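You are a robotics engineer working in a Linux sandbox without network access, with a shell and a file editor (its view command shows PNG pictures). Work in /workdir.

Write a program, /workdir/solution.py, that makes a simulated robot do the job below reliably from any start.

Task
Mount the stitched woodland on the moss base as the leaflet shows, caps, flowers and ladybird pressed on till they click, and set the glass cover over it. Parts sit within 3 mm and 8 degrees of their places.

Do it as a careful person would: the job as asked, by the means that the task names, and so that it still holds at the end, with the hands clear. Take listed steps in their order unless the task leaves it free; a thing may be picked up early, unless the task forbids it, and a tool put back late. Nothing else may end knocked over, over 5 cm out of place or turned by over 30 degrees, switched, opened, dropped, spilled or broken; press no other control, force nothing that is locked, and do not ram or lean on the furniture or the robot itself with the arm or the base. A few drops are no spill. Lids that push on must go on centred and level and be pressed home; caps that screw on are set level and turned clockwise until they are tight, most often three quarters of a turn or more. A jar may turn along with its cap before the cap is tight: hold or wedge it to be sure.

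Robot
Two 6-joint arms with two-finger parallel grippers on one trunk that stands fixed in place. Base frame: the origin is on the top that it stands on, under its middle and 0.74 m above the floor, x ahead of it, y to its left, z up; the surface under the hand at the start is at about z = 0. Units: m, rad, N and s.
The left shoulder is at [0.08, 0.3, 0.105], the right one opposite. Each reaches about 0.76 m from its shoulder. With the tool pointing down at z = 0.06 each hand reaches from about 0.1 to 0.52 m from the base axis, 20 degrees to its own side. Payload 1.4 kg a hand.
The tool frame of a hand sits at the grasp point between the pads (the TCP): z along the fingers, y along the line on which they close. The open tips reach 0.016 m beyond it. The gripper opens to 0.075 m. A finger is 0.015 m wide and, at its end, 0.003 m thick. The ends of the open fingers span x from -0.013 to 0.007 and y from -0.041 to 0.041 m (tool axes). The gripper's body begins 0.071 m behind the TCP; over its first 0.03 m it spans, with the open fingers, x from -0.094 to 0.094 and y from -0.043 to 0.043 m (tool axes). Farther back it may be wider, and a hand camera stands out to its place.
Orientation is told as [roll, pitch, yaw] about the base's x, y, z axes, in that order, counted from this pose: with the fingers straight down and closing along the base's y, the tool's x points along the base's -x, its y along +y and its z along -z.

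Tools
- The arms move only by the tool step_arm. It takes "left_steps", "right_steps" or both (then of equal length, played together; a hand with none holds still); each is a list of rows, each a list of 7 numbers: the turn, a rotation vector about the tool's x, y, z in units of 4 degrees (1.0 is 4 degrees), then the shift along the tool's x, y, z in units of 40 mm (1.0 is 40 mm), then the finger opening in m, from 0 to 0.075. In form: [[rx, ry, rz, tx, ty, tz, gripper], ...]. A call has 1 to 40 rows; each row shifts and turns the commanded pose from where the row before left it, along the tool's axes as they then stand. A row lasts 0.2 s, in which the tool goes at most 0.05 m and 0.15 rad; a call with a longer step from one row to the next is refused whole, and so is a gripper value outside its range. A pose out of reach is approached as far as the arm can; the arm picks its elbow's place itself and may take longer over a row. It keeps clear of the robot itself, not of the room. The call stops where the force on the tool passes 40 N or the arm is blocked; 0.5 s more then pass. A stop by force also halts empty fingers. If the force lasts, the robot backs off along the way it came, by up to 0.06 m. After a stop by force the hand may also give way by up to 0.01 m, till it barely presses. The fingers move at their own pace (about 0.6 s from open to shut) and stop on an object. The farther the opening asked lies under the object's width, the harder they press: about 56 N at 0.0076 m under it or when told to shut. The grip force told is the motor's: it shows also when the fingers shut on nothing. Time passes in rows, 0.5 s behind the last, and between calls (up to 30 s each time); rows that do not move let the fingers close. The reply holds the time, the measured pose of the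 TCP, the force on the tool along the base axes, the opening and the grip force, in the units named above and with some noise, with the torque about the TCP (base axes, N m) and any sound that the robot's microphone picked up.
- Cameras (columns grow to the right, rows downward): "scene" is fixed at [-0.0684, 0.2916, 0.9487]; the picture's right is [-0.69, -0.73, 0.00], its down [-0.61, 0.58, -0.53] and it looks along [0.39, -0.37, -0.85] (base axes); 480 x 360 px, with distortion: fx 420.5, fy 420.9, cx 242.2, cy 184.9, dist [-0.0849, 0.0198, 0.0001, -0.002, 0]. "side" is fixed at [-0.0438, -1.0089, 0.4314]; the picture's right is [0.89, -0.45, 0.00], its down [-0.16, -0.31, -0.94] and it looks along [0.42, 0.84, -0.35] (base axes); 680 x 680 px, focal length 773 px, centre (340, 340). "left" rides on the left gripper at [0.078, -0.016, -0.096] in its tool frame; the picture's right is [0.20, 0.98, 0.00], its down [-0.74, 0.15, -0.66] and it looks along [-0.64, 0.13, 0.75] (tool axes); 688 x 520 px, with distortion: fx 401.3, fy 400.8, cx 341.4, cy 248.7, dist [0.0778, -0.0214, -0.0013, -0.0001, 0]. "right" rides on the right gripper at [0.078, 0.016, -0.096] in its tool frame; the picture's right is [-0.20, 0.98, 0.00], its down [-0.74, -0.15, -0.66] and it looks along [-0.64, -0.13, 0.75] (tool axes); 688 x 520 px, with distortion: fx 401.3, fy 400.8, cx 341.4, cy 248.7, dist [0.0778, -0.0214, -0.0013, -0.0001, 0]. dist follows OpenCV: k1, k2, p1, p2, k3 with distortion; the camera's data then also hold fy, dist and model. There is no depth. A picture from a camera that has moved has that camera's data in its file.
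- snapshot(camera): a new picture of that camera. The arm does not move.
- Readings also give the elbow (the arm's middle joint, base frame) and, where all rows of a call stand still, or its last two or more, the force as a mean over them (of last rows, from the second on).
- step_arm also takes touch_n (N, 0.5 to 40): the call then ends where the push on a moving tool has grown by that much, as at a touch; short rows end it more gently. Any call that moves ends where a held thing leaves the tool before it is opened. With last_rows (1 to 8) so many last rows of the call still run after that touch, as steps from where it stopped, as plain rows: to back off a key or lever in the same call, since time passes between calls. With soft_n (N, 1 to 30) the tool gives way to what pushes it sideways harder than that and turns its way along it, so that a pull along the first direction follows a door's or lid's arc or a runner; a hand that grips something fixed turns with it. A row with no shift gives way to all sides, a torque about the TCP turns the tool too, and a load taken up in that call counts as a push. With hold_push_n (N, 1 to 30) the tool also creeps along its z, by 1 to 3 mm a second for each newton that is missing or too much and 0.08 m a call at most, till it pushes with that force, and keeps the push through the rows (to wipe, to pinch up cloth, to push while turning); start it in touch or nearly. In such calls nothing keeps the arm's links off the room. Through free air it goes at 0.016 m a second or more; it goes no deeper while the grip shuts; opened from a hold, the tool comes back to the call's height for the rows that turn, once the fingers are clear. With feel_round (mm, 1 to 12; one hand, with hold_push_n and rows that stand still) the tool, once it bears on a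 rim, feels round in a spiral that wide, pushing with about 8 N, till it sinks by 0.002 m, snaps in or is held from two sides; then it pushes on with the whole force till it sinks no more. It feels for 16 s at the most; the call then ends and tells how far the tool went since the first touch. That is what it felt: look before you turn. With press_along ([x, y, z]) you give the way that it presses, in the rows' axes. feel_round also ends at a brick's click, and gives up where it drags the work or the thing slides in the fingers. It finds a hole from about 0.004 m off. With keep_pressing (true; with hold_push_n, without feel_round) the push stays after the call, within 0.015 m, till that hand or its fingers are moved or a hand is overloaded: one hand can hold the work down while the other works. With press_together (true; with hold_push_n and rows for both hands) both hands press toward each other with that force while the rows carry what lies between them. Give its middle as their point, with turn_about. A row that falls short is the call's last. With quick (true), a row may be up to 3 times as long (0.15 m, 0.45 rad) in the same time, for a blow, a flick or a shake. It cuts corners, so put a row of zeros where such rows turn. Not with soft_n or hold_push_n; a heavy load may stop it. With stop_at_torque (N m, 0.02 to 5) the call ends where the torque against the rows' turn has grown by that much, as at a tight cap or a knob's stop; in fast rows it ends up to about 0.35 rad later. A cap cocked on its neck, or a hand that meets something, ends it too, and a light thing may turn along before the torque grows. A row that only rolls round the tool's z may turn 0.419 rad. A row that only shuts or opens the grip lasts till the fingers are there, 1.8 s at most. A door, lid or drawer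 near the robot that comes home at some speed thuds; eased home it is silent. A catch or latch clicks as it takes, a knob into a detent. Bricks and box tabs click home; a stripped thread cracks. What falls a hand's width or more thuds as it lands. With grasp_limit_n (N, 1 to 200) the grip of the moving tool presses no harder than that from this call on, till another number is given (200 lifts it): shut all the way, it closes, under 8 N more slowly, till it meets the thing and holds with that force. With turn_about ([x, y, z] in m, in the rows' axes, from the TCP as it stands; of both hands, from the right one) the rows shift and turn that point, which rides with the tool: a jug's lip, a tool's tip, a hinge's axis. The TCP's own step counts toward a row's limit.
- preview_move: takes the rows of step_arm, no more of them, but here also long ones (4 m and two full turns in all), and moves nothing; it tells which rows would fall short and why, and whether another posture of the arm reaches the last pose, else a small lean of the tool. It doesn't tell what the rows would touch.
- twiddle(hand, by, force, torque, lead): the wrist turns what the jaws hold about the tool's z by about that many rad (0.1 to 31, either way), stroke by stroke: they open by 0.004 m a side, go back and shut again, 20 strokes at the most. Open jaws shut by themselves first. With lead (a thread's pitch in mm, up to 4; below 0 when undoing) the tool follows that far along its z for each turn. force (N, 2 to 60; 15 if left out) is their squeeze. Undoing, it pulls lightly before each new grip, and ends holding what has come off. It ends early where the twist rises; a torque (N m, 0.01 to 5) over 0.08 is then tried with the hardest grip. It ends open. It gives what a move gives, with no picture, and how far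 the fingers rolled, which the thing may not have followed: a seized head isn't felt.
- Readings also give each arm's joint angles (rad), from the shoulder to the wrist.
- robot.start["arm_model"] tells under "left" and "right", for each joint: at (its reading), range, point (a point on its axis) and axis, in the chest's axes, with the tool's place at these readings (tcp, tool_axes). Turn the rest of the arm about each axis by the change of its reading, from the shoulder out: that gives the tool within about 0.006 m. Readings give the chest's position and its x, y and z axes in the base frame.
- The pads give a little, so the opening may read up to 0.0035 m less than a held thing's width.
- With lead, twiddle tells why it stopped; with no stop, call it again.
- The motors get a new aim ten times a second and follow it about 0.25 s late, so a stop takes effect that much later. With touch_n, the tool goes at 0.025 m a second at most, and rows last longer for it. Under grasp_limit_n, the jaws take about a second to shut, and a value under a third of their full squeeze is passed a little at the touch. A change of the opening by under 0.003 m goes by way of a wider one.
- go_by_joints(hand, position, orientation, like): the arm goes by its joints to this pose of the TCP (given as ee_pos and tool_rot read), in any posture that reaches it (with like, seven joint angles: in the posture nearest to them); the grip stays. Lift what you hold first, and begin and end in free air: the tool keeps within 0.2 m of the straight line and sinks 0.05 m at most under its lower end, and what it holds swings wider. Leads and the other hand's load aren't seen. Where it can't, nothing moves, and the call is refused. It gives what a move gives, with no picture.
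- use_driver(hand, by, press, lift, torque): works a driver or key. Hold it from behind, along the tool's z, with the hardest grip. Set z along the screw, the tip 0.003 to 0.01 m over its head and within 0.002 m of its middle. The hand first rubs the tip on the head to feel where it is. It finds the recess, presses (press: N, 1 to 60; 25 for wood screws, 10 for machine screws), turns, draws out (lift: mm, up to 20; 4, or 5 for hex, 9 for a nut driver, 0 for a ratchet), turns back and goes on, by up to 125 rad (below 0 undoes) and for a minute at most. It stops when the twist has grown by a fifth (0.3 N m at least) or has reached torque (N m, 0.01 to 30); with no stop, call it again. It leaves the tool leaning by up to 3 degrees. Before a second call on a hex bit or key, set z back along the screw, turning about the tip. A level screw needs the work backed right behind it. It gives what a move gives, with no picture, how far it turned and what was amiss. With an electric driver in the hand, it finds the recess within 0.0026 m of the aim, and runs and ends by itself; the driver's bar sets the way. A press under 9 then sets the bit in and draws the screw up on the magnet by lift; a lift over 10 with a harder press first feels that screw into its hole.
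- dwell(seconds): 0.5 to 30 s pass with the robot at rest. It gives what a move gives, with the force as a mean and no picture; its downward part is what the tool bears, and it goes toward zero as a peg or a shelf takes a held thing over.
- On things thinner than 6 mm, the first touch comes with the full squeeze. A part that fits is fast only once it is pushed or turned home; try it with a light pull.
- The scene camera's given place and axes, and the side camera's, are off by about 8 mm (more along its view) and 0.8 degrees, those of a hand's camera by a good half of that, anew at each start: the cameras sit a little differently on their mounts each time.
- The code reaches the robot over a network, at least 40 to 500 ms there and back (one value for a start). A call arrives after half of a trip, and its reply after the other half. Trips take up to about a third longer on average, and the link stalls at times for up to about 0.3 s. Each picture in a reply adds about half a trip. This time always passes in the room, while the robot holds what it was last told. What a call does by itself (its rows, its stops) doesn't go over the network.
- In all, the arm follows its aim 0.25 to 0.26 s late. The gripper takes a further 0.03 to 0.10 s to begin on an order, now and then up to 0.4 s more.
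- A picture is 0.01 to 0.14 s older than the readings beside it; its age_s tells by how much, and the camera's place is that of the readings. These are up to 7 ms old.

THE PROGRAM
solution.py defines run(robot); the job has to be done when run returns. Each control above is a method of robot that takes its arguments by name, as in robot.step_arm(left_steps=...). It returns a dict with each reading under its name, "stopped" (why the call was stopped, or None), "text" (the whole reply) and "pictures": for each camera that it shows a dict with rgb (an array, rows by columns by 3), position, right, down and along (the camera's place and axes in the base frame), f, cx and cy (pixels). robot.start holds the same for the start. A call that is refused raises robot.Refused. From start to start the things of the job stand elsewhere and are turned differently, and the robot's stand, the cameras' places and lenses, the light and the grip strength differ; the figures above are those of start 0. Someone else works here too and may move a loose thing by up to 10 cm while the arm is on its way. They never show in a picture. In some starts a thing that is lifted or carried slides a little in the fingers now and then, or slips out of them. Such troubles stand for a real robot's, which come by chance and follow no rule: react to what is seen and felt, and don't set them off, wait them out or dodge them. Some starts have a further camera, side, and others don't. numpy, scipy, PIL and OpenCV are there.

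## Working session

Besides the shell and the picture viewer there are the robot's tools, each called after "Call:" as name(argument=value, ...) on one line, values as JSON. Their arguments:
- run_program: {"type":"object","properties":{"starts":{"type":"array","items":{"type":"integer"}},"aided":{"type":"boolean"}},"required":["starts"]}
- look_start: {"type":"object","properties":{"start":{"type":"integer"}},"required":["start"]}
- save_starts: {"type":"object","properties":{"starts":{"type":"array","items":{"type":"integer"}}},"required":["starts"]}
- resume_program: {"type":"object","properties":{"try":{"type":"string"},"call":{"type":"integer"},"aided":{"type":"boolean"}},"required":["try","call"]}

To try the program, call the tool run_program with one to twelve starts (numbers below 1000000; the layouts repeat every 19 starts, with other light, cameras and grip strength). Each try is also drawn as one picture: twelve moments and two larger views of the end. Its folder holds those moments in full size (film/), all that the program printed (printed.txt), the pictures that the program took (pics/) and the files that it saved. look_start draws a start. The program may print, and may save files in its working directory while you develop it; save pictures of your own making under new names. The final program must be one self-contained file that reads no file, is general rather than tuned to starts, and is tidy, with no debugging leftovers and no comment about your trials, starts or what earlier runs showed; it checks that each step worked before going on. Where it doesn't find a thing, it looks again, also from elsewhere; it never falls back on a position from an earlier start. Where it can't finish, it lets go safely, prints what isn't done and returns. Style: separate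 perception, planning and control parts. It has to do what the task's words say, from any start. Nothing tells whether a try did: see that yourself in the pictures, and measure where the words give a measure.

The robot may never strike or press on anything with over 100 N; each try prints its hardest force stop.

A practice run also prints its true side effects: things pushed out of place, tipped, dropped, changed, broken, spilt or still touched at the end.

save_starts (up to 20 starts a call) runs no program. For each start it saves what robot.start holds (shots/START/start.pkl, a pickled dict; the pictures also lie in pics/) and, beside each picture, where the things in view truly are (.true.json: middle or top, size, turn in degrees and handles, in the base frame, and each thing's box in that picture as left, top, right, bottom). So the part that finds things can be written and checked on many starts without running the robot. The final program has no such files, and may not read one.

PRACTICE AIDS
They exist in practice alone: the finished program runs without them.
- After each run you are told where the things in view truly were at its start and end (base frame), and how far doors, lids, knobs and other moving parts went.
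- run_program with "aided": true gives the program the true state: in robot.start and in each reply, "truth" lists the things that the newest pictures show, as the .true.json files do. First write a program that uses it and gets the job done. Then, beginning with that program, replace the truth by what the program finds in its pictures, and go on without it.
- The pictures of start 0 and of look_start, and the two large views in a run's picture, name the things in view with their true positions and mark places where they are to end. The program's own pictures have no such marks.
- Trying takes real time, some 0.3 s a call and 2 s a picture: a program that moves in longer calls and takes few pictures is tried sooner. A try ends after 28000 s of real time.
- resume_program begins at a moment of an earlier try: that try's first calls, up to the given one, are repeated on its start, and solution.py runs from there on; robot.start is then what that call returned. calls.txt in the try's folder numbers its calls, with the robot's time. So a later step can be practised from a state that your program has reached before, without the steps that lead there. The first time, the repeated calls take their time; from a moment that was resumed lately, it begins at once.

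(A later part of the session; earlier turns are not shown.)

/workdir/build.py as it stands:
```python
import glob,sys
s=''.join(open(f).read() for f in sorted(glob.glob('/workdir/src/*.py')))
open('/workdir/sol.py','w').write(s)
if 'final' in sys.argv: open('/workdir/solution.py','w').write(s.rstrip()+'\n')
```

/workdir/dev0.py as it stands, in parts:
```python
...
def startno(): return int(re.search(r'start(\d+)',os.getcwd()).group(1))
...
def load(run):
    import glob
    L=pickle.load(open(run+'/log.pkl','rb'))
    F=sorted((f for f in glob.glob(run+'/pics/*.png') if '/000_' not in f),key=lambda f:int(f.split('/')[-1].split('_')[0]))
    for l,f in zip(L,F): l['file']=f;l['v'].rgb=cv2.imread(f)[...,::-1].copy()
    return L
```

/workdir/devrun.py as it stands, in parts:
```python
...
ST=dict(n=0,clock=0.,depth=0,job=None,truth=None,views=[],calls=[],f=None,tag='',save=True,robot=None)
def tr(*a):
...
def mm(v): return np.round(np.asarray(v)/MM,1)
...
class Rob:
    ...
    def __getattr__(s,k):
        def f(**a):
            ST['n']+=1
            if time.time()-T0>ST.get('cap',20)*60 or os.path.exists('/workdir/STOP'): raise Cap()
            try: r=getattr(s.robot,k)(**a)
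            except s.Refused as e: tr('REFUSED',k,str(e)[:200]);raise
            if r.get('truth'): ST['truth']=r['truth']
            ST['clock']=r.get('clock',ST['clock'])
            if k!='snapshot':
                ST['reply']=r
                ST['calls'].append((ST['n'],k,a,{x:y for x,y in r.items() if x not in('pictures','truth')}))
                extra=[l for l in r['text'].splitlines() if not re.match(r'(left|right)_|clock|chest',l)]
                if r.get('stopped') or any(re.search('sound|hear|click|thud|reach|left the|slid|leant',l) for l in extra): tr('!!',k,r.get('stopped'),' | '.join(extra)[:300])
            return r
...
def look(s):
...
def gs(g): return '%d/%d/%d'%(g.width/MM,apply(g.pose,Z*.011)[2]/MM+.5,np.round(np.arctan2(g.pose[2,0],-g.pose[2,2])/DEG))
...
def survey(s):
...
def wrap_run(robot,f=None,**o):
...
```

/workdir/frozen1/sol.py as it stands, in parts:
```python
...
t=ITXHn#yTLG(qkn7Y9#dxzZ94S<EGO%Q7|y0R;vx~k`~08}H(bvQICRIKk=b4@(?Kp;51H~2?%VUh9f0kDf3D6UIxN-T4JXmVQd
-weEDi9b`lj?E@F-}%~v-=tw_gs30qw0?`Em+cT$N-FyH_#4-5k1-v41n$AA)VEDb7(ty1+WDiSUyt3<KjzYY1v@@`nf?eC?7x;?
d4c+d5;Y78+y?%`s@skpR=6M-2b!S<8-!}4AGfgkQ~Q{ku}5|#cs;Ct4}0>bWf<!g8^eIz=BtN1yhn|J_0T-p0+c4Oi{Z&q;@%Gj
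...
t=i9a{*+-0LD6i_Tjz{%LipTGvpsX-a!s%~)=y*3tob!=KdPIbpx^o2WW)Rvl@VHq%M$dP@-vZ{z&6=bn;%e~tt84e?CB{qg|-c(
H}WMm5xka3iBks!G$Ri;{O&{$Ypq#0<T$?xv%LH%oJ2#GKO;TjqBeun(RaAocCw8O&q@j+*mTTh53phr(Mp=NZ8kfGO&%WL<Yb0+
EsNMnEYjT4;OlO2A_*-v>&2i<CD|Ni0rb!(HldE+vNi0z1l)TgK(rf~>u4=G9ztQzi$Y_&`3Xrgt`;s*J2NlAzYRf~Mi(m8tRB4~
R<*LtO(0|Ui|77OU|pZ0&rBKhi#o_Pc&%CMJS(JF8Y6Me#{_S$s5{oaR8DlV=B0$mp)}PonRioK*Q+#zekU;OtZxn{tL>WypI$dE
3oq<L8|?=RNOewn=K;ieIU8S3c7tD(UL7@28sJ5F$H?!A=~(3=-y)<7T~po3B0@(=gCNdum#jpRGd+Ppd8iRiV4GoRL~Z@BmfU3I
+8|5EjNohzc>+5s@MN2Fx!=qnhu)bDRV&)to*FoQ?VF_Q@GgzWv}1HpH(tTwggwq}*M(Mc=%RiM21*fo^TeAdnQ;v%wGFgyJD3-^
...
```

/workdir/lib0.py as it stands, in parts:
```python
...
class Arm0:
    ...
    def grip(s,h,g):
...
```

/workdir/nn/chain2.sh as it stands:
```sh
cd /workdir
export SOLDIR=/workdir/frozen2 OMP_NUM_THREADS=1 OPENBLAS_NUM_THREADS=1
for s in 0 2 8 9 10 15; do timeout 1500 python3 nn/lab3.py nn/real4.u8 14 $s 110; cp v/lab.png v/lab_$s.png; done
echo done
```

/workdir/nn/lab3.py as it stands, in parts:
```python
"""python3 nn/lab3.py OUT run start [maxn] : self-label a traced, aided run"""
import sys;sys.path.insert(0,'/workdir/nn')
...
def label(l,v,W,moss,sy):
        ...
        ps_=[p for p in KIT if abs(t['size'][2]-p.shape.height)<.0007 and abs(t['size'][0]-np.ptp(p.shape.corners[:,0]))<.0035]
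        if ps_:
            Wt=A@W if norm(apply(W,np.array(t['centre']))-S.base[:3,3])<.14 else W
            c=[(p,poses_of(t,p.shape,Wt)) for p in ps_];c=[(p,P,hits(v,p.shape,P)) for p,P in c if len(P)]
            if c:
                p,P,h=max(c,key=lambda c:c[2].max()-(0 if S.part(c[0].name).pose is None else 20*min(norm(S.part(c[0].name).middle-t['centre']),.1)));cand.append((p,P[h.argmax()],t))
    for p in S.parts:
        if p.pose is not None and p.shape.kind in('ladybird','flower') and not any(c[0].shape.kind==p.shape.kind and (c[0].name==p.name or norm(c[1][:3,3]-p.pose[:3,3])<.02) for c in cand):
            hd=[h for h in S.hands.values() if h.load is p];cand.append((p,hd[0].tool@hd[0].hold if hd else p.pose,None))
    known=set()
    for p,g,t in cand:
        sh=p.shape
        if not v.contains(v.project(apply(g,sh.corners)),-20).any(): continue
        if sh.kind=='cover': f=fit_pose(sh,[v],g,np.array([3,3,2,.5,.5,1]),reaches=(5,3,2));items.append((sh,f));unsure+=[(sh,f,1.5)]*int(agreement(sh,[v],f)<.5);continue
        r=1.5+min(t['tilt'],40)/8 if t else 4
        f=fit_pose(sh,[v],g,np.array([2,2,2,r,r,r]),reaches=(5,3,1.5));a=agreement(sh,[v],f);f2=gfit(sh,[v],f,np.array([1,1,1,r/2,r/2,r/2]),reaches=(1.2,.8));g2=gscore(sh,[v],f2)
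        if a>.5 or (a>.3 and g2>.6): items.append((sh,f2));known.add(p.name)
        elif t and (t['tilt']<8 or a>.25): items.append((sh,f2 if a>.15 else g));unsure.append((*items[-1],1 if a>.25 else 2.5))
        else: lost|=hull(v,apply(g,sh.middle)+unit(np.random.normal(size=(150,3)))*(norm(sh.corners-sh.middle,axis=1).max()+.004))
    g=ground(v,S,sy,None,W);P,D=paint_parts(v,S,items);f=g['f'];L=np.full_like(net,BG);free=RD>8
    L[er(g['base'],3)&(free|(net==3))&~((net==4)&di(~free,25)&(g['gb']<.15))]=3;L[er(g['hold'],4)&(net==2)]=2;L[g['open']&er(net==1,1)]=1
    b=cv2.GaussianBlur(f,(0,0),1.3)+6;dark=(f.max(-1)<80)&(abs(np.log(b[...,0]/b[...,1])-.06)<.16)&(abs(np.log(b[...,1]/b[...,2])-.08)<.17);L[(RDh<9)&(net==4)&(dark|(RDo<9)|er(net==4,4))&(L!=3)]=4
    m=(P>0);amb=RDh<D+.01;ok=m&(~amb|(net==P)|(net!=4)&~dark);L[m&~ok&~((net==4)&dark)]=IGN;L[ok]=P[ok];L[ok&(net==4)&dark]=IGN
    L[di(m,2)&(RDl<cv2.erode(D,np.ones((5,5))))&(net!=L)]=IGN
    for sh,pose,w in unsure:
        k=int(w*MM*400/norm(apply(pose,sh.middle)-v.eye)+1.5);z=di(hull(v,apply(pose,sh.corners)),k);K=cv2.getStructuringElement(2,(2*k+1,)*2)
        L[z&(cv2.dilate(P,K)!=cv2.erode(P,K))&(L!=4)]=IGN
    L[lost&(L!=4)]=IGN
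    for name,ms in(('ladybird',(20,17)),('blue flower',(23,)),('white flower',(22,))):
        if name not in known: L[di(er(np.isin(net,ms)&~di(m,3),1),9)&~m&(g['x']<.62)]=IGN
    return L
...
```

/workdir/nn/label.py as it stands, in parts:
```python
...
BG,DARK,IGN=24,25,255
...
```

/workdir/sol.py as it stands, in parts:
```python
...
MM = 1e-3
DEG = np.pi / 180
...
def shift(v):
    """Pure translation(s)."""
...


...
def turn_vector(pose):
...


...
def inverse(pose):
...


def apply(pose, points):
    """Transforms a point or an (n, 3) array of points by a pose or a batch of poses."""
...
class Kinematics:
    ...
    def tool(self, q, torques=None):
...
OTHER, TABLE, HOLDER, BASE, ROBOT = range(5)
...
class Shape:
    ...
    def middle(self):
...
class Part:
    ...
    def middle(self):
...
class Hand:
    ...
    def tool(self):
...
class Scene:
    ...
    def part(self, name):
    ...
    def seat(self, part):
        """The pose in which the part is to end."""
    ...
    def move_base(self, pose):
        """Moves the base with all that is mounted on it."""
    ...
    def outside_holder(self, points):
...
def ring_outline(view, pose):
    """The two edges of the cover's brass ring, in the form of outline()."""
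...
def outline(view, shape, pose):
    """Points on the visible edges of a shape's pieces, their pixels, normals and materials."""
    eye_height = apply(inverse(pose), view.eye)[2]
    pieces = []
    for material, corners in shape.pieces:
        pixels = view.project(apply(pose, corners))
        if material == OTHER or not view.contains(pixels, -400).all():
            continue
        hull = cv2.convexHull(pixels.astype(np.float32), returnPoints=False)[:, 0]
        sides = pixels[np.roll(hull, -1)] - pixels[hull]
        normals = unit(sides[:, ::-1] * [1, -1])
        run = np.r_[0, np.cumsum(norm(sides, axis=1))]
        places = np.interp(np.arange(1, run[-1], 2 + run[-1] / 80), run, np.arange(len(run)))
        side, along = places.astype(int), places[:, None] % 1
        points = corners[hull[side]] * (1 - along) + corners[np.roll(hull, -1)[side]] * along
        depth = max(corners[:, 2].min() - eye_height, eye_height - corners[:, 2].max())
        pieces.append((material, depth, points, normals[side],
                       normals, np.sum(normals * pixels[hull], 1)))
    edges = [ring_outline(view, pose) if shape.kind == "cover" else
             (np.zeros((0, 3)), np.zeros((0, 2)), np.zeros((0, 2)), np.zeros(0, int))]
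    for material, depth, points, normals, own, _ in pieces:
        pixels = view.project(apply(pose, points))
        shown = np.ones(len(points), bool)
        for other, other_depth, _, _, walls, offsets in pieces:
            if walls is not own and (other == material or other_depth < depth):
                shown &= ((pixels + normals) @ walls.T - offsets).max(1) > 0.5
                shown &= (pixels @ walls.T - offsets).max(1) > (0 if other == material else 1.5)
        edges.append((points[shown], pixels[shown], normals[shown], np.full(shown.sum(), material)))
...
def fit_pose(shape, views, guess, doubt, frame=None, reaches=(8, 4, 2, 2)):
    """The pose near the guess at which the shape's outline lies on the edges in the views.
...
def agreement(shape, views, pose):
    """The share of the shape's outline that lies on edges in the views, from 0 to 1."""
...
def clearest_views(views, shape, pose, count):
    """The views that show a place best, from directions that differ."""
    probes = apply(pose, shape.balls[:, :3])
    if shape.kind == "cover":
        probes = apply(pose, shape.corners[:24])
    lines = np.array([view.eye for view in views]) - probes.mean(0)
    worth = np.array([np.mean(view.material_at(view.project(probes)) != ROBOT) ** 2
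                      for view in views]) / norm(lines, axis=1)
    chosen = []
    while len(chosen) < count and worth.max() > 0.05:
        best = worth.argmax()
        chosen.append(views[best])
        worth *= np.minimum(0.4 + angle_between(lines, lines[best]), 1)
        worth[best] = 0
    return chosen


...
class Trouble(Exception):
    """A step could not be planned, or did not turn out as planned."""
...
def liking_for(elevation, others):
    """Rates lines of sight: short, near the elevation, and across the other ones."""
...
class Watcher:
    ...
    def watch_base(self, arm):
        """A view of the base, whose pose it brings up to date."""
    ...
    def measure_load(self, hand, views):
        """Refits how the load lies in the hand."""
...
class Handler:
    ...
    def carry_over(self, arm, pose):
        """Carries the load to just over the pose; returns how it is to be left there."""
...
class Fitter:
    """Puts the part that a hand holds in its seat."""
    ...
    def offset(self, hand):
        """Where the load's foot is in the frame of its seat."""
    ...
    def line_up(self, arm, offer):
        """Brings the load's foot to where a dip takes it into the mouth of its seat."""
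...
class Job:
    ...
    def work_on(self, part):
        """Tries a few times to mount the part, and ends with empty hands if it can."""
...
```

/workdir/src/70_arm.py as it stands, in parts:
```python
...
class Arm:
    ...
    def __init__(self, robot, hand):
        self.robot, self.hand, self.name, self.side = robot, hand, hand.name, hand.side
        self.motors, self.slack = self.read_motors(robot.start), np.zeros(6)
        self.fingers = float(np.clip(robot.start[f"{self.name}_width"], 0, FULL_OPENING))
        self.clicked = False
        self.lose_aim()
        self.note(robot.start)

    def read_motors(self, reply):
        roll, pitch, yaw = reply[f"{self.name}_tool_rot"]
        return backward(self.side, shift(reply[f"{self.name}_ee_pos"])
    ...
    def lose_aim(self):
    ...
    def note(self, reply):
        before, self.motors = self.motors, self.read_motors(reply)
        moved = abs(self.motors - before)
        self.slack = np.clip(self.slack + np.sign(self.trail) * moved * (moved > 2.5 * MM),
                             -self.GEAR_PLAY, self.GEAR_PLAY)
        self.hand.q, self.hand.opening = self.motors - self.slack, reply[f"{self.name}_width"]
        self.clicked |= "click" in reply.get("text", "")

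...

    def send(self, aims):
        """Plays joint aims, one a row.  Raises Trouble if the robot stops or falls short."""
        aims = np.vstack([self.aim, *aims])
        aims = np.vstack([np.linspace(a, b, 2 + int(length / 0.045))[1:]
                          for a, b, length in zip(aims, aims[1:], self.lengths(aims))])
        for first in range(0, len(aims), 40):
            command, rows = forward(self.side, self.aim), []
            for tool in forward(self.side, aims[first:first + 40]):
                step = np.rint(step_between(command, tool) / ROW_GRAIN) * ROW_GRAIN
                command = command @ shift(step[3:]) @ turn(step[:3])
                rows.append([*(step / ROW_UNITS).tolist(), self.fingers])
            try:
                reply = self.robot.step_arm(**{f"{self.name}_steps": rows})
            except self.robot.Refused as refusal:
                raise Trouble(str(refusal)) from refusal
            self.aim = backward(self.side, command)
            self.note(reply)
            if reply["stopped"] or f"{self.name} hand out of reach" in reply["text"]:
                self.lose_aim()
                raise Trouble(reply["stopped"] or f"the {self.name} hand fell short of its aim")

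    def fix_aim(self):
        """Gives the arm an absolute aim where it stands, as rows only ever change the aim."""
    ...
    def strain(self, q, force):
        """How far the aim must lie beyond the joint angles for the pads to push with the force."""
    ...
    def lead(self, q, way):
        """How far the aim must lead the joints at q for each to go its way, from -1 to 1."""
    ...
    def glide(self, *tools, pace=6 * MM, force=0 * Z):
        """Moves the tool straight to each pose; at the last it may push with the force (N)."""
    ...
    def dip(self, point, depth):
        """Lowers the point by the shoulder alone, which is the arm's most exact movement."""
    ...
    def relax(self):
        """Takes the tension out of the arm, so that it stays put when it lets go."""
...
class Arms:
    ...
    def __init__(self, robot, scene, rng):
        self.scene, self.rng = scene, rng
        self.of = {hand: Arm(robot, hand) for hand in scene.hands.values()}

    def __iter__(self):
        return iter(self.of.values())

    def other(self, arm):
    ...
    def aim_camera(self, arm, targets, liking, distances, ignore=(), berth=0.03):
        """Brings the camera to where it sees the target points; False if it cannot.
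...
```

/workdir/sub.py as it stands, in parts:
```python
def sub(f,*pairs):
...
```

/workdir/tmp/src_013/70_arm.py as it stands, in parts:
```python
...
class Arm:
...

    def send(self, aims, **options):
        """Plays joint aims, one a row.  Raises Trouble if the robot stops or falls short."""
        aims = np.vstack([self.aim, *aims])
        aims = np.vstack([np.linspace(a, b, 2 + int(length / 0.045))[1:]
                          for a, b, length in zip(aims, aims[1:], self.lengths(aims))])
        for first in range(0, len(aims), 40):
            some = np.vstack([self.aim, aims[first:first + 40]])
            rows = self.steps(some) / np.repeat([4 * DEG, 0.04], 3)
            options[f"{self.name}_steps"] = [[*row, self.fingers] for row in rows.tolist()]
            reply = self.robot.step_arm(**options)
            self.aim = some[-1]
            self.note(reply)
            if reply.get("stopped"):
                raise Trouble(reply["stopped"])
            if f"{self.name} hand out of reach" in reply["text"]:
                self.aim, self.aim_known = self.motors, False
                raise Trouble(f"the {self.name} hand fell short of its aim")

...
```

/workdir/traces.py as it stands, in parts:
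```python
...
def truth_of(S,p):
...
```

```bash
cd /workdir; cat sub.py; cat > tmp/e.py <<'E'
import sys;sys.path.insert(0,'/workdir')
from sub import sub
sub('70_arm.py',
('''        self.clicked |= "click" in reply.get("text", "")''','''        self.clicked |= any(sound in str(reply.get("heard")) for sound in ("snap", "click"))'''),
('''        self.clicked = False
''','''        self.clicked, self.partner = False, None
'''),
('''    def send(self, aims):''','''    def send(self, aims, **options):'''),
('''{f"{self.name}_steps": rows})''','''{f"{self.name}_steps": rows}, **options)'''),
('''                self.lose_aim()
                raise Trouble(reply''','''                self.lose_aim()
                if reply["stopped"]:
                    self.partner.note(reply)
                    self.partner.lose_aim()
                raise Trouble(reply'''),
('''for hand in scene.hands.values()}
''','''for hand in scene.hands.values()}
        for arm in self:
            arm.partner = self.other(arm)
'''))
E
python3 tmp/e.py; python3 build.py; cat > expA.py <<'E'
from devrun import *
import devrun
def peek(F,arm,tag,obs):
    h=arm.hand;o0=F.offset(h);live='truth' in ST['reply'];t0=truth_of(F.scene,h.load);base,hold=F.scene.base,h.hold
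    try:
        v=F.watcher.watch_base(arm);o1=F.offset(h)
        F.watcher.measure_load(h,[v]);o2=F.offset(h);sw=mm(turn_vector(h.hold@inverse(hold))/DEG*MM)[1]
    except Trouble: o1=o2=o0;sw=99
    if obs: obs.look()
    tr('peek',tag,'j%s c%s f%s sw%.0f'%(mm(o0),mm(o1),mm(o2),sw),truth_of(F.scene,h.load),'#%d'%(len(ST['views'])-1))
    tr('live',live,t0)
    F.scene.move_base(base)
    if abs(sw)<3: h.hold=hold
    return o2[2]<6.5*MM
def press(arm,n):
    a=arm.aim;q=arm.hand.q;s=arm.strain(q,-Z*n);way=np.clip(s/.004,-1,1)
    arm.send([*np.linspace(a,arm.motors+s+arm.lead(q,way*[0,1,1,0,0,0]),3+int(n/4))[1:]])
def dither(arm,amp):
    a=arm.aim;t=np.arange(1,25)*np.pi/4;r=amp*np.minimum(np.minimum(t/10,1),(t[-1]-t)/2.3)
    d=np.zeros((24,6));d[:,3]=r*np.cos(t)*1.2;d[:,4]=r*np.sin(t);arm.send(a+d)
def feel(arm):
    down=(-arm.hand.tool[2,:3]).round(3).tolist()
    try: arm.send([arm.aim]*3,hold_push_n=10,feel_round=6,press_along=down)
    except Trouble as e: tr('feel stop',e)
    tr('!! feel',[l for l in ST['reply']['text'].splitlines() if not re.match(r'(left|right)_|clock|chest',l)]);arm.lose_aim()
def trial(F,arm,k,obs):
    h=arm.hand;rng=np.random.default_rng(k+startno());an=rng.uniform(0,7)
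    offer=[0,0,0,2,2,2,3.5,3.5,3.5][k%9]*MM*np.array([np.cos(an),np.sin(an)]);tr('> try_seat',mm(offer))
    F.line_up(arm,offer);peek(F,arm,'hover',obs);foot=h.hold[:3,3]
    arm.dip(foot,F.offset(h)[2]-2*MM);ok=peek(F,arm,'dip',obs)
    if not ok:
        if k%3==0:
            press(arm,7);ok=peek(F,arm,'p7',obs)
            if not ok: press(arm,13);ok=peek(F,arm,'p13',obs)
        elif k%3==1:
            dither(arm,.04);ok=peek(F,arm,'di40',obs)
            if not ok: press(arm,5);dither(arm,.07);ok=peek(F,arm,'di70',obs)
        else: feel(arm);ok=peek(F,arm,'feel',obs)
    tr('=',ok)
    if arm.aim_known: arm.relax()
    arm.glide(shift(Z*(.024-F.offset(h)[2]))@h.tool,pace=3*MM)
    if not arm.aim_known: arm.fix_aim()
_mount=Fitter.mount;cnt={}
def mount(F,arm):
    p=arm.hand.load;seat=F.scene.seat(p);tr('> mount',p.name,gs(arm.hand.grip))
    if cnt.get(p,0)<9:
        F.handler.carry_over(arm,seat);obs=F.arms.other(arm);t=apply(seat,[[0,0,.013],[0,0,.02]])
        if not F.arms.aim_camera(obs,t,liking_for(.3,[np.cross(Z,arm.hand.tool[:3,1])]),(.16,.6),[],.05): obs=None
        while cnt.get(p,0)<9: cnt[p]=cnt.get(p,0)+1;trial(F,arm,cnt[p]-1,obs)
    _mount(F,arm)
Fitter.mount=mount
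def f(robot):
    job=Job(robot);job.watcher.survey()
    for n in {0:['tall stalk','outer acorn'],2:['tall stalk','short stem'],8:['inner acorn','tall stem'],9:['medium stalk','snail'],10:['tall stem','short stalk'],15:['snail','medium stalk']}[startno()]: job.work_on(job.scene.part(n))
def run(robot): wrap_run(robot,f,cached=True,cap=13)
E
cat > solution.py <<'E'
import sys;sys.path.insert(0,'/workdir')
from expA import run
E
cat tmp/chain2.log
```

```text
def sub(f,*pairs):
    f=f if '/' in f else '/workdir/src/'+f;s=open(f).read()
    for p in pairs:
        assert p[0] in s,(f,p[0])
        if len(p)==2: s=s.replace(*p)
        else: a=s.index(p[0]);b=s.index(p[1],a) if p[1] else len(s);s=s[:a]+p[2]+s[b:]
    open(f,'w').write(s)
113 of 118
71 of 81
```

View /workdir/v/lab_0.png

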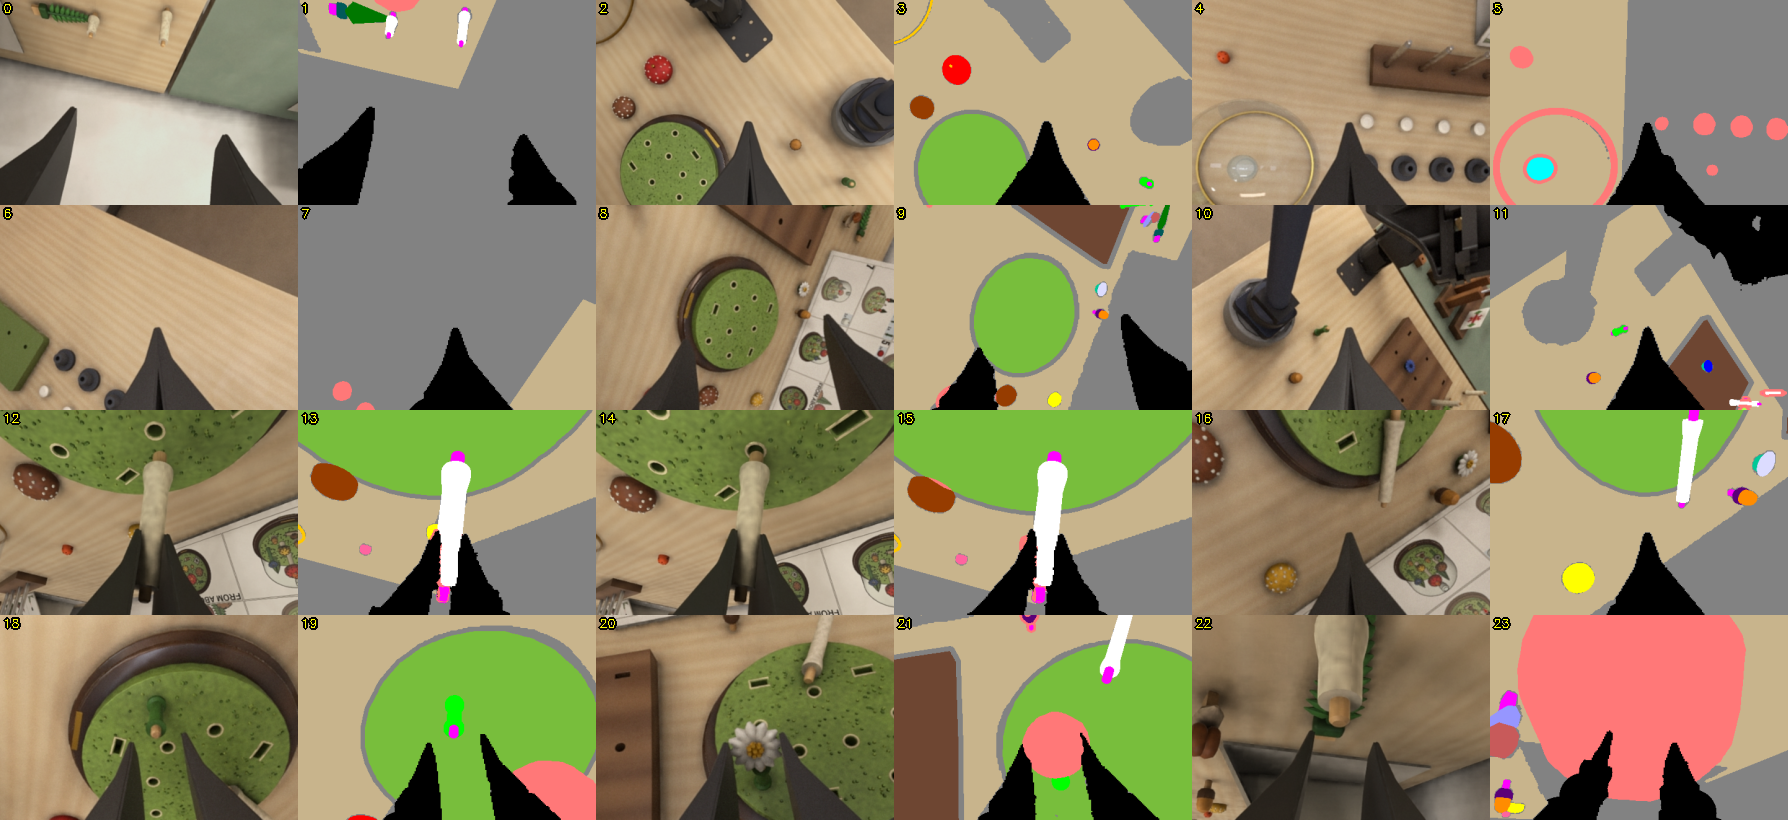

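```bash
cd /workdir; pkill -f chain2.sh; pkill -f lab3.py; cat nn/label.py | head -60; cat rl.py
```

```text
import sys;sys.path.insert(0,'/workdir/nn')
from edge import *
BG,DARK,IGN=24,25,255
def hull(v,P,k=1):
    m=np.zeros((520,688),np.uint8);loc=(P-v.eye)@v.pose[:3,:3];z=loc[:,2]
    if (z<.02).any():
        a,b=loc[z>=.02],loc[z<.02]
        if not len(a): return m>0
        t=(a[:,None,2:]-.02)/(a[:,None,2:]-b[None,:,2:]);loc=np.vstack([a,(a[:,None]+(b[None]-a[:,None])*t).reshape(-1,3)])
    h=cv2.convexHull((loc[:,:2]/loc[:,2:]).astype(np.float32))[:,0];h=np.concatenate([np.linspace(a,b,8) for a,b in zip(h,np.roll(h,-1,0))])
    px=v.project(np.c_[h,np.ones(len(h))],np.eye(4));cv2.fillPoly(m,[np.rint(px).astype(np.int32)],1);return m>0
def er(m,k): return cv2.erode(m.astype(np.uint8),cv2.getStructuringElement(2,(2*k+1,)*2))>0
def di(m,k): return cv2.dilate(m.astype(np.uint8),cv2.getStructuringElement(2,(2*k+1,)*2))>0
def box(x,y,z): return np.array(list(itertools.product(x,y,z)),float)
def cyl(c,r,z): return np.array([[c[0]+r*np.cos(a),c[1]+r*np.sin(a),h] for a in np.arange(32)*np.pi/16 for h in z])
def inside(px):
    h=cv2.convexHull(px.astype(np.float32))[:,0];lo=np.maximum(np.floor(h.min(0)),0).astype(int);hi=np.minimum(np.ceil(h.max(0))+1,[688,520]).astype(int)
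    if (hi<=lo).any(): return np.zeros((0,2),int)
    g=np.stack(np.meshgrid(np.arange(lo[0],hi[0]),np.arange(lo[1],hi[1])),-1).reshape(-1,2);n=(np.roll(h,-1,0)-h)[:,::-1]*[1,-1]
    return g[(g@n.T<=(n*h).sum(1)).all(1)]
def ball_depth(v,balls,grow=.006):
    D=np.full((520,688),9,np.float32);d=norm(balls[:,:3]-v.eye,axis=1);z=(balls[:,:3]-v.eye)@v.pose[:3,2];px=v.project(balls[:,:3])
    for k in np.argsort(-(d-balls[:,3])):
        if z[k]>.35*d[k]: cv2.circle(D,tuple(np.rint(px[k]).astype(int)),int(400*(balls[k,3]+grow)*d[k]/z[k]**2),float(d[k]-balls[k,3]),-1)
    return D
def paint_parts(v,S,items):
    L=np.zeros((520,688),np.uint8);D=np.full((520,688),9,np.float32)
    for sh,pose in sorted(items,key=lambda i:-norm(apply(i[1],i[0].middle)-v.eye)+0*(i[0].kind=='cover')):
        if not v.contains(v.project(apply(pose,sh.corners)),-30).any(): continue
        d=view_shift(v,sh,pose);eh=apply(inverse(pose),v.eye)[2];l=np.zeros_like(L);dd=np.full_like(D,9)
        if sh.kind=='cover':
            P=apply(pose,turn_z(np.arange(1500)*np.pi/750)[:,:3,0]*COVER_RADIUS+Z*RING_HEIGHT);px=v.project(P)+d;z=norm(P-v.eye,axis=1);big=np.zeros((1560,2064),np.uint8)
            for p,zz in zip(px[v.contains(px,-5)],z[v.contains(px,-5)]): cv2.circle(big,tuple(np.rint((3*p+1)*16).astype(int)),int(48*420*RING_THICKNESS/2/zz),int(min(zz*250,255)),-1,shift=4)
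            m=big[1::3,1::3];l[m>0]=6;dd[m>0]=m[m>0]/250
        for m,c in sorted(sh.pieces,key=lambda p:-max(p[1][:,2].min()-eh,eh-p[1][:,2].max())):
            P=apply(pose,c)
            if m==7 and pose[2,2]>.9 and c[:,2].min()==0:
                g=S.ground_distance(pose[:3,3])
                if g<-.0105: continue
                P=apply(pose,np.maximum(c,[-1,-1,-g if g<-.004 else 0]))
            px=v.project(P)+d
            if m==0 or not v.contains(px,-400).all(): continue
            g=inside(px)
            if not len(g): continue
            z=norm(P-v.eye,axis=1);A=np.linalg.lstsq(np.c_[px,np.ones(len(px))],z,rcond=None)[0]
            l[g[:,1],g[:,0]]=m;dd[g[:,1],g[:,0]]=np.clip(g@A[:2]+A[2],z.min(),z.max())
        yx=np.argwhere(l>0)
        if not len(yx): continue
        r=v.rays(yx[:,::-1]);back=np.arange(.004+(.6*np.ptp(sh.corners[:,0]) if sh.kind!='cover' else .004),.1,.008);Q=v.eye+r[:,None]*(dd[l>0][:,None]-back)[...,None]
        hid=((S.ground_distance(Q)<-.0005)&(Q[...,2]>0)).any(1);l[tuple(yx[hid].T)]=IGN
        k=(l>0)&(dd<D);L[k]=l[k];D[k]=dd[k]
    return L,D
_B={}
def ground(v,S,sy,prior,W=np.eye(4)):
    key=tuple(v.focal)+tuple(v.centre)
    if key not in _B: _B.clear();_B[key]=v.bearings(np.stack(np.meshgrid(np.arange(688.),np.arange(520.)),-1)).reshape(520,688,3).astype(np.float32)
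    pose=inverse(W)@v.pose;r=_B[key]@pose[:3,:3].T;p=pose[:3,3]+r*(-pose[2,3]/np.minimum(r[...,2:],-1e-3));x,y=p[...,0],p[...,1]-sy
    f=cv2.GaussianBlur(v.rgb,(0,0),.8).astype(np.float32)+4;rg,gb=np.log(f[...,0]/f[...,1]),np.log(f[...,1]/f[...,2])
    c=S.base[:3,3];base=hull(v,cyl(c,.106,[0,.014]))|hull(v,cyl(c,.089,[0,.034]));hold=hull(v,apply(S.holder,box([-.113,.113],[-.135,.135],[0,.018])))&~base
    wood=(abs(rg-.2)<.11)&(abs(gb-.3)<.15)&(f[...,0]>55);open_=(x>-.07)&(x<.72)&(y<.17)&(y>-.8)&~di(base|hold,4)
"""loading traced runs"""
from dev0 import *
import glob
def rdir(r,s): return glob.glob('/workdir/runs/%03d_start%d'%(r,s))[0]
def views(d):
    L=[];f=open(d+'/views.pkl','rb')
    while True:
        try: L.append(pickle.load(f))
        except Exception: break
    for k,l in enumerate(L): l['v'].file=d+'/v/%03d.png'%k
    return L
def rgb(v): v.rgb=cv2.imread(v.file)[...,::-1].copy();return v
def scene_of(d):
    S=Scene();S.base,S.holder=d['base'],d['holder']
    if 'clutter' in d: S.clutter=d['clutter'].astype('f4')
    for p in S.parts: p.pose=d['poses'][p.name];p.mounted=p.name in d['mounted']
    for n,h in S.hands.items():
        e=d['hands'][n];h.kinematics=Kinematics(h.side,e['errors']);h.balance,h.q,h.opening,h.hold,h.grip=e['balance'],e['q'],e['opening'],e['hold'],e.get('grip');h.load=e['load'] and S.part(e['load'])
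    return S
def mm(v): return np.round(np.asarray(v)/MM,1)
def ps(T): return '%s r%s'%(mm(T[:3,3]),np.round(turn_vector(T)/DEG,1))
```

```bash
cd /workdir; sed -n 60,70p nn/label.py; cat nn/edge.py; cat vw.py; grep -n "flower" runs/014_start0/trace.txt | head -20
```

```text
    wood=(abs(rg-.2)<.11)&(abs(gb-.3)<.15)&(f[...,0]>55);open_=(x>-.07)&(x<.72)&(y<.17)&(y>-.8)&~di(base|hold,4)
    return dict(x=x,y=y,f=f,rg=rg,gb=gb,base=base,hold=hold,wood=wood,open=open_)
"""classical edge fit, for labelling"""
import sys;sys.path.insert(0,'/workdir')
from ov import *
import sol
def feat(v):
    if getattr(v,'F',None) is None:
        rgb=v.rgb if v.rgb is not None and v.rgb.size else cv2.imread(v.file)[...,::-1]
        v.F=cv2.GaussianBlur(np.log(rgb.astype(np.float32)+120)@np.float32([[.6,4,0],[.6,-4,4],[.6,0,-4]]),(0,0),.7)
    return v.F
def profile(v,shape,pose,reach):
    sol.RING_THICKNESS=.003;P,px,n,m=outline(v,shape,pose);sol.RING_THICKNESS=RING_THICKNESS;k=v.contains(px,reach+1)&(v.material_at(px+3*n)!=ROBOT)&(v.material_at(px-2*n)!=ROBOT);P,px,n,m=P[k],px[k],n[k],m[k]
    st=np.arange(-round(reach*2)-1,round(reach*2)+2)/2
    if not len(P): return P,n,st[1:-1],np.zeros((0,len(st)-2))
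    f=sample(feat(v),px[:,None]+n[:,None]*st[:,None]);g=norm(f[:,2:]-f[:,:-2],axis=-1)
    if shape.kind=='cover': g=np.where((m==6)[:,None],np.maximum((f[:,2:]-f[:,:-2])@[.7,0,-.7],0),g*.5)
    return P,n,st[1:-1],g
def grad_edges(v,shape,pose,reach):
    P,n,st,g=profile(v,shape,pose,reach)
    if not len(P): return P,n,np.zeros(0)
    pk=np.zeros_like(g);pk[:,1:-1]=g[:,1:-1]*(g[:,1:-1]>=g[:,2:])*(g[:,1:-1]>=g[:,:-2]);k=np.clip((pk*np.exp(-(st/reach)**2)).argmax(1),1,len(st)-2);i=np.arange(len(k));a,b,c=g[i,k-1],g[i,k],g[i,k+1]
    return P,n,np.where(pk[i,k]>.03,st[k]+.25*(a-c)/np.minimum(a-2*b+c,-1e-6),np.nan)
def gfit(*a,**k):
    old=sol.find_edges;sol.find_edges=grad_edges
    try: return sol.fit_pose(*a,**k)
    finally: sol.find_edges=old
def gscore(shape,V,pose):
    g=np.concatenate([profile(v,shape,pose,.5)[3].max(1) for v in V]);return np.minimum(g,.2).sum()/(len(g)+10)/.2
def view_shift(v,shape,pose,prior=.8):
    d=np.zeros(2);c=v.centre
    for reach in (3.5,2.5):
        v.centre=c+d;P,n,m=grad_edges(v,shape,pose,reach);v.centre=c;k=~np.isnan(m);A=np.c_[n[k],np.ones(k.sum())];m=m[k];x=np.zeros(3)
        for s in (2,1,.6):
            w=A.T/(1+((m-A@x)/s)**2)*.5;x=np.linalg.solve(w@A+np.diag([prior**-2,prior**-2,10]),w@m-np.r_[d,0]/prior**2)
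        d=d+x[:2]
    return d
def truth_name(t):
    h=t['size'][2]*1000;n=t['name']
    return n
"""vw.py run start k... : crops with the refitted load (cyan), resting parts (magenta), sockets (yellow), true centres (red). env SEG=1, H=half size, C=columns, FULL=1"""
from rl import *
from ov import PAL
from tt import true_base
r,s=map(int,sys.argv[1:3]);d=rdir(r,s);L=views(d);T=[];E=os.environ.get
cache=pickle.load(open(d+'/cache.pkl','rb'))
for k in map(int,sys.argv[3:]):
    l=L[k];v=rgb(l['v']);S=scene_of(l['state'] if l['state']['base'] is not None else cache);h=S.hands[v.hand];v.balance=cache['hands'][v.hand]['balance'];v.pose=h.kinematics.tool(v.q)@h.kinematics.mount
    if re.search('mount|cover',l['tag']):
        b=locate_base(v,S.base,cache['moss'])
        if b is not None: S.move_base(b)
    half=int(E('H',110));c=np.array([344,175.]);N=int(E('N',400));txt=''
    for hh in S.hands.values():
        if hh.load: v.doubt=.1 if hh is h else 8;hh.load.pose,sc=fit_held(hh,[v]);txt='%.2f'%sc
    if E('FULL'): half=344;c=np.array([344,344.])
    z=N/2/half;M=np.array([[z,0,N/2-z*c[0]],[0,z,N/2-z*c[1]]]);ims=[]
    for im in [v.rgb]+([PAL[v.labels].repeat(2,0).repeat(2,1)] if E('SEG') else []):
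        a=cv2.warpAffine(np.ascontiguousarray(im[...,::-1]),M,(N,N*520//688 if E('FULL') else N),flags=cv2.INTER_CUBIC if im is v.rgb else 0)
        def dots(P,col,rad=0):
            for p in P: cv2.circle(a,tuple(np.rint(np.clip(p*z+M[:,2],-9,9999)).astype(int)),rad,col,-1)
        for p in S.parts:
            if p.pose is not None and not E('BARE'): dots(outline(v,p.shape,p.pose)[1],(255,0,255) if p in S.resting() else (255,255,0))
        dots(v.project(apply(S.base,SOCKETS)),(0,255,255),1)
        B=true_base(l['truth'])
        if B is not None: dots(v.project(apply(S.base@inverse(B),np.array([t['centre'] for t in l['truth']]))),(0,0,255),2)
        ims.append(a)
    cv2.putText(ims[0],'%d %s %s %s'%(k,v.hand[0],l['tag'][-14:],txt),(3,14),0,.5,(0,255,255));T.append(np.vstack(ims))
C=int(E('C',4));T+=[T[0]*0]*(-len(T)%C if len(T)>C else 0)
cv2.imwrite('/workdir/v/a.png',np.vstack([np.hstack(T[i:i+C]) for i in range(0,len(T),C)]))
328: 266  524.7    53  plan white flower cost 1.4 right 28/11/10 pick 
329: 266  524.7    53  > pick ('right', 'white flower', '[462.3 -24.7   1.8] r[  0.1  -0.6 -11.5]')
333: 269  534.9    54   > close_on ('right', 'white flower', '28/11/10')
340: 274  542.0    54  plan white flower cost 1.7 right 28/18/61 
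341: 274  542.0    54  > mount ('right', 'white flower')
463: 358  665.4    62   X mount Slipped the white flower did not go home
464: 358  665.4    62  > recover the white flower did not go home
475: 367  686.0    63  plan white flower cost 2.4 right 28/11/20 pick 
476: 367  686.0    63  > pick ('right', 'white flower', '[ 349.5 -368.7    9.1] r[ 61.6 -27.6 -42.7]')
480: 368  690.0    63  plan white flower cost 2.5 right 28/11/20 pick 
481: 368  690.0    63  > pick ('right', 'white flower', '[ 349.5 -368.7    9.1] r[ 61.6 -27.6 -42.7]')
```

```bash
cd /workdir; cat > tmp/e.py <<'E'
import sys;sys.path.insert(0,'/workdir')
from sub import sub
sub('50_parts.py',
('''    eye_height = apply(inverse(pose), view.eye)[2]
''','''    if shape.kind == "cover":
        return ring_outline(view, pose)
    eye_height = apply(inverse(pose), view.eye)[2]
'''),
('if material == OTHER or not view','if not view'),
('''    edges = [ring_outline(view, pose) if shape.kind == "cover" else
             (np''','''    edges = [(np'''))
sub('nn/lab3.py',
("unsure+=[(sh,f,1.5)]*int(agreement(sh,[v],f)<.5)","unsure+=[(sh,f,1.5)]*int(agreement(sh,[v],f)<.27)"),
("cand.append((p,hd[0].tool@hd[0].hold if hd else p.pose,None))","""G=[hd[0].tool@hd[0].hold,hd[0].tool@inverse(hd[0].grip.pose)] if hd else [p.pose,shift([*p.middle[:2],.018*(S.outside_holder(p.middle)<0)])]
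            cand.append((p,max(G,key=lambda g:agreement(p.shape,[v],fit_pose(p.shape,[v],g,np.array([2,2,2,4,4,4]),reaches=(5,3,1.5)))+.1*(g is G[1])),None))"""),
("if a>.5 or (a>.3 and g2>.6):","if a>.5 or (a>.3 and g2>.6) or (a>.25 and g2>.45 and sh.kind in('flower','ladybird')):"),
("&~m&(g['x']<.62)]=IGN","&~m&(g['x']<.62)&(g['x']>0)&(g['y']<.2)&(g['y']>-.82)]=IGN"))
E
python3 tmp/e.py; python3 build.py; cp sol.py frozen2/; rm nn/real4.u8; python3 - <<'E'
import json,glob,numpy as np
# range of kit y relative to sy
for s in range(19):
    T={}
    for f in glob.glob('/workdir/shots/%d/pics/*.true.json'%s):
        d=json.load(open(f));d=d if isinstance(d,list) else d.get('things',d)
        for t in d: T[(t['name'],tuple(t['centre']))]=t
    sy=[t['centre'][1] for t in T.values() if t['name']=='tall toadstool stalk'][0]
    c=np.array([t['centre'] for t in T.values()]);print(s,round(sy,2),(c[:,1].min()-sy).round(2),(c[:,1].max()-sy).round(2),c[:,0].min(),c[:,0].max())
E
```

```text
0 0.19 -0.69 0.13 0.088 0.578
1 0.59 -0.7 0.1 0.105 0.509
2 0.29 -0.69 0.12 0.132 0.585
3 0.34 -0.72 0.13 0.111 0.551
4 0.29 -0.73 0.15 0.09 0.508
5 0.34 -0.66 0.18 0.104 0.579
6 0.19 -0.7 0.18 0.12 0.52
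7 0.29 -0.73 0.14 0.078 0.569
8 0.29 -0.72 0.15 0.162 0.579
9 0.19 -0.67 0.14 0.138 0.557
10 0.19 -0.67 0.14 0.06 0.559
11 0.69 -0.72 0.06 0.058 0.611
12 0.59 -0.71 0.13 0.074 0.603
13 0.59 -0.68 0.14 0.022 0.505
14 0.29 -0.68 0.14 0.083 0.601
15 0.49 -0.7 0.1 0.051 0.587
16 0.19 -0.68 0.17 0.092 0.544
17 0.29 -0.71 0.14 0.126 0.626
18 0.59 -0.71 0.15 0.065 0.51
```

```bash
cd /workdir; cat > nn/chain2.sh <<'E'
cd /workdir
export SOLDIR=/workdir/frozen2 OMP_NUM_THREADS=1 OPENBLAS_NUM_THREADS=1
for s in 0 2 8 9 10 15; do timeout 1500 python3 nn/lab3.py nn/real4.u8 14 $s; cp v/lab.png v/lab_$s.png; done
python3 nn/train.py nn/w5.pkl 7000 .002 nn/w4.pkl nn/real2.u8:1 nn/real3.u8:1 nn/real4.u8:1.6
echo done
E
nohup bash nn/chain2.sh > tmp/chain2.log 2>&1 &
```

```text
(no output)
```

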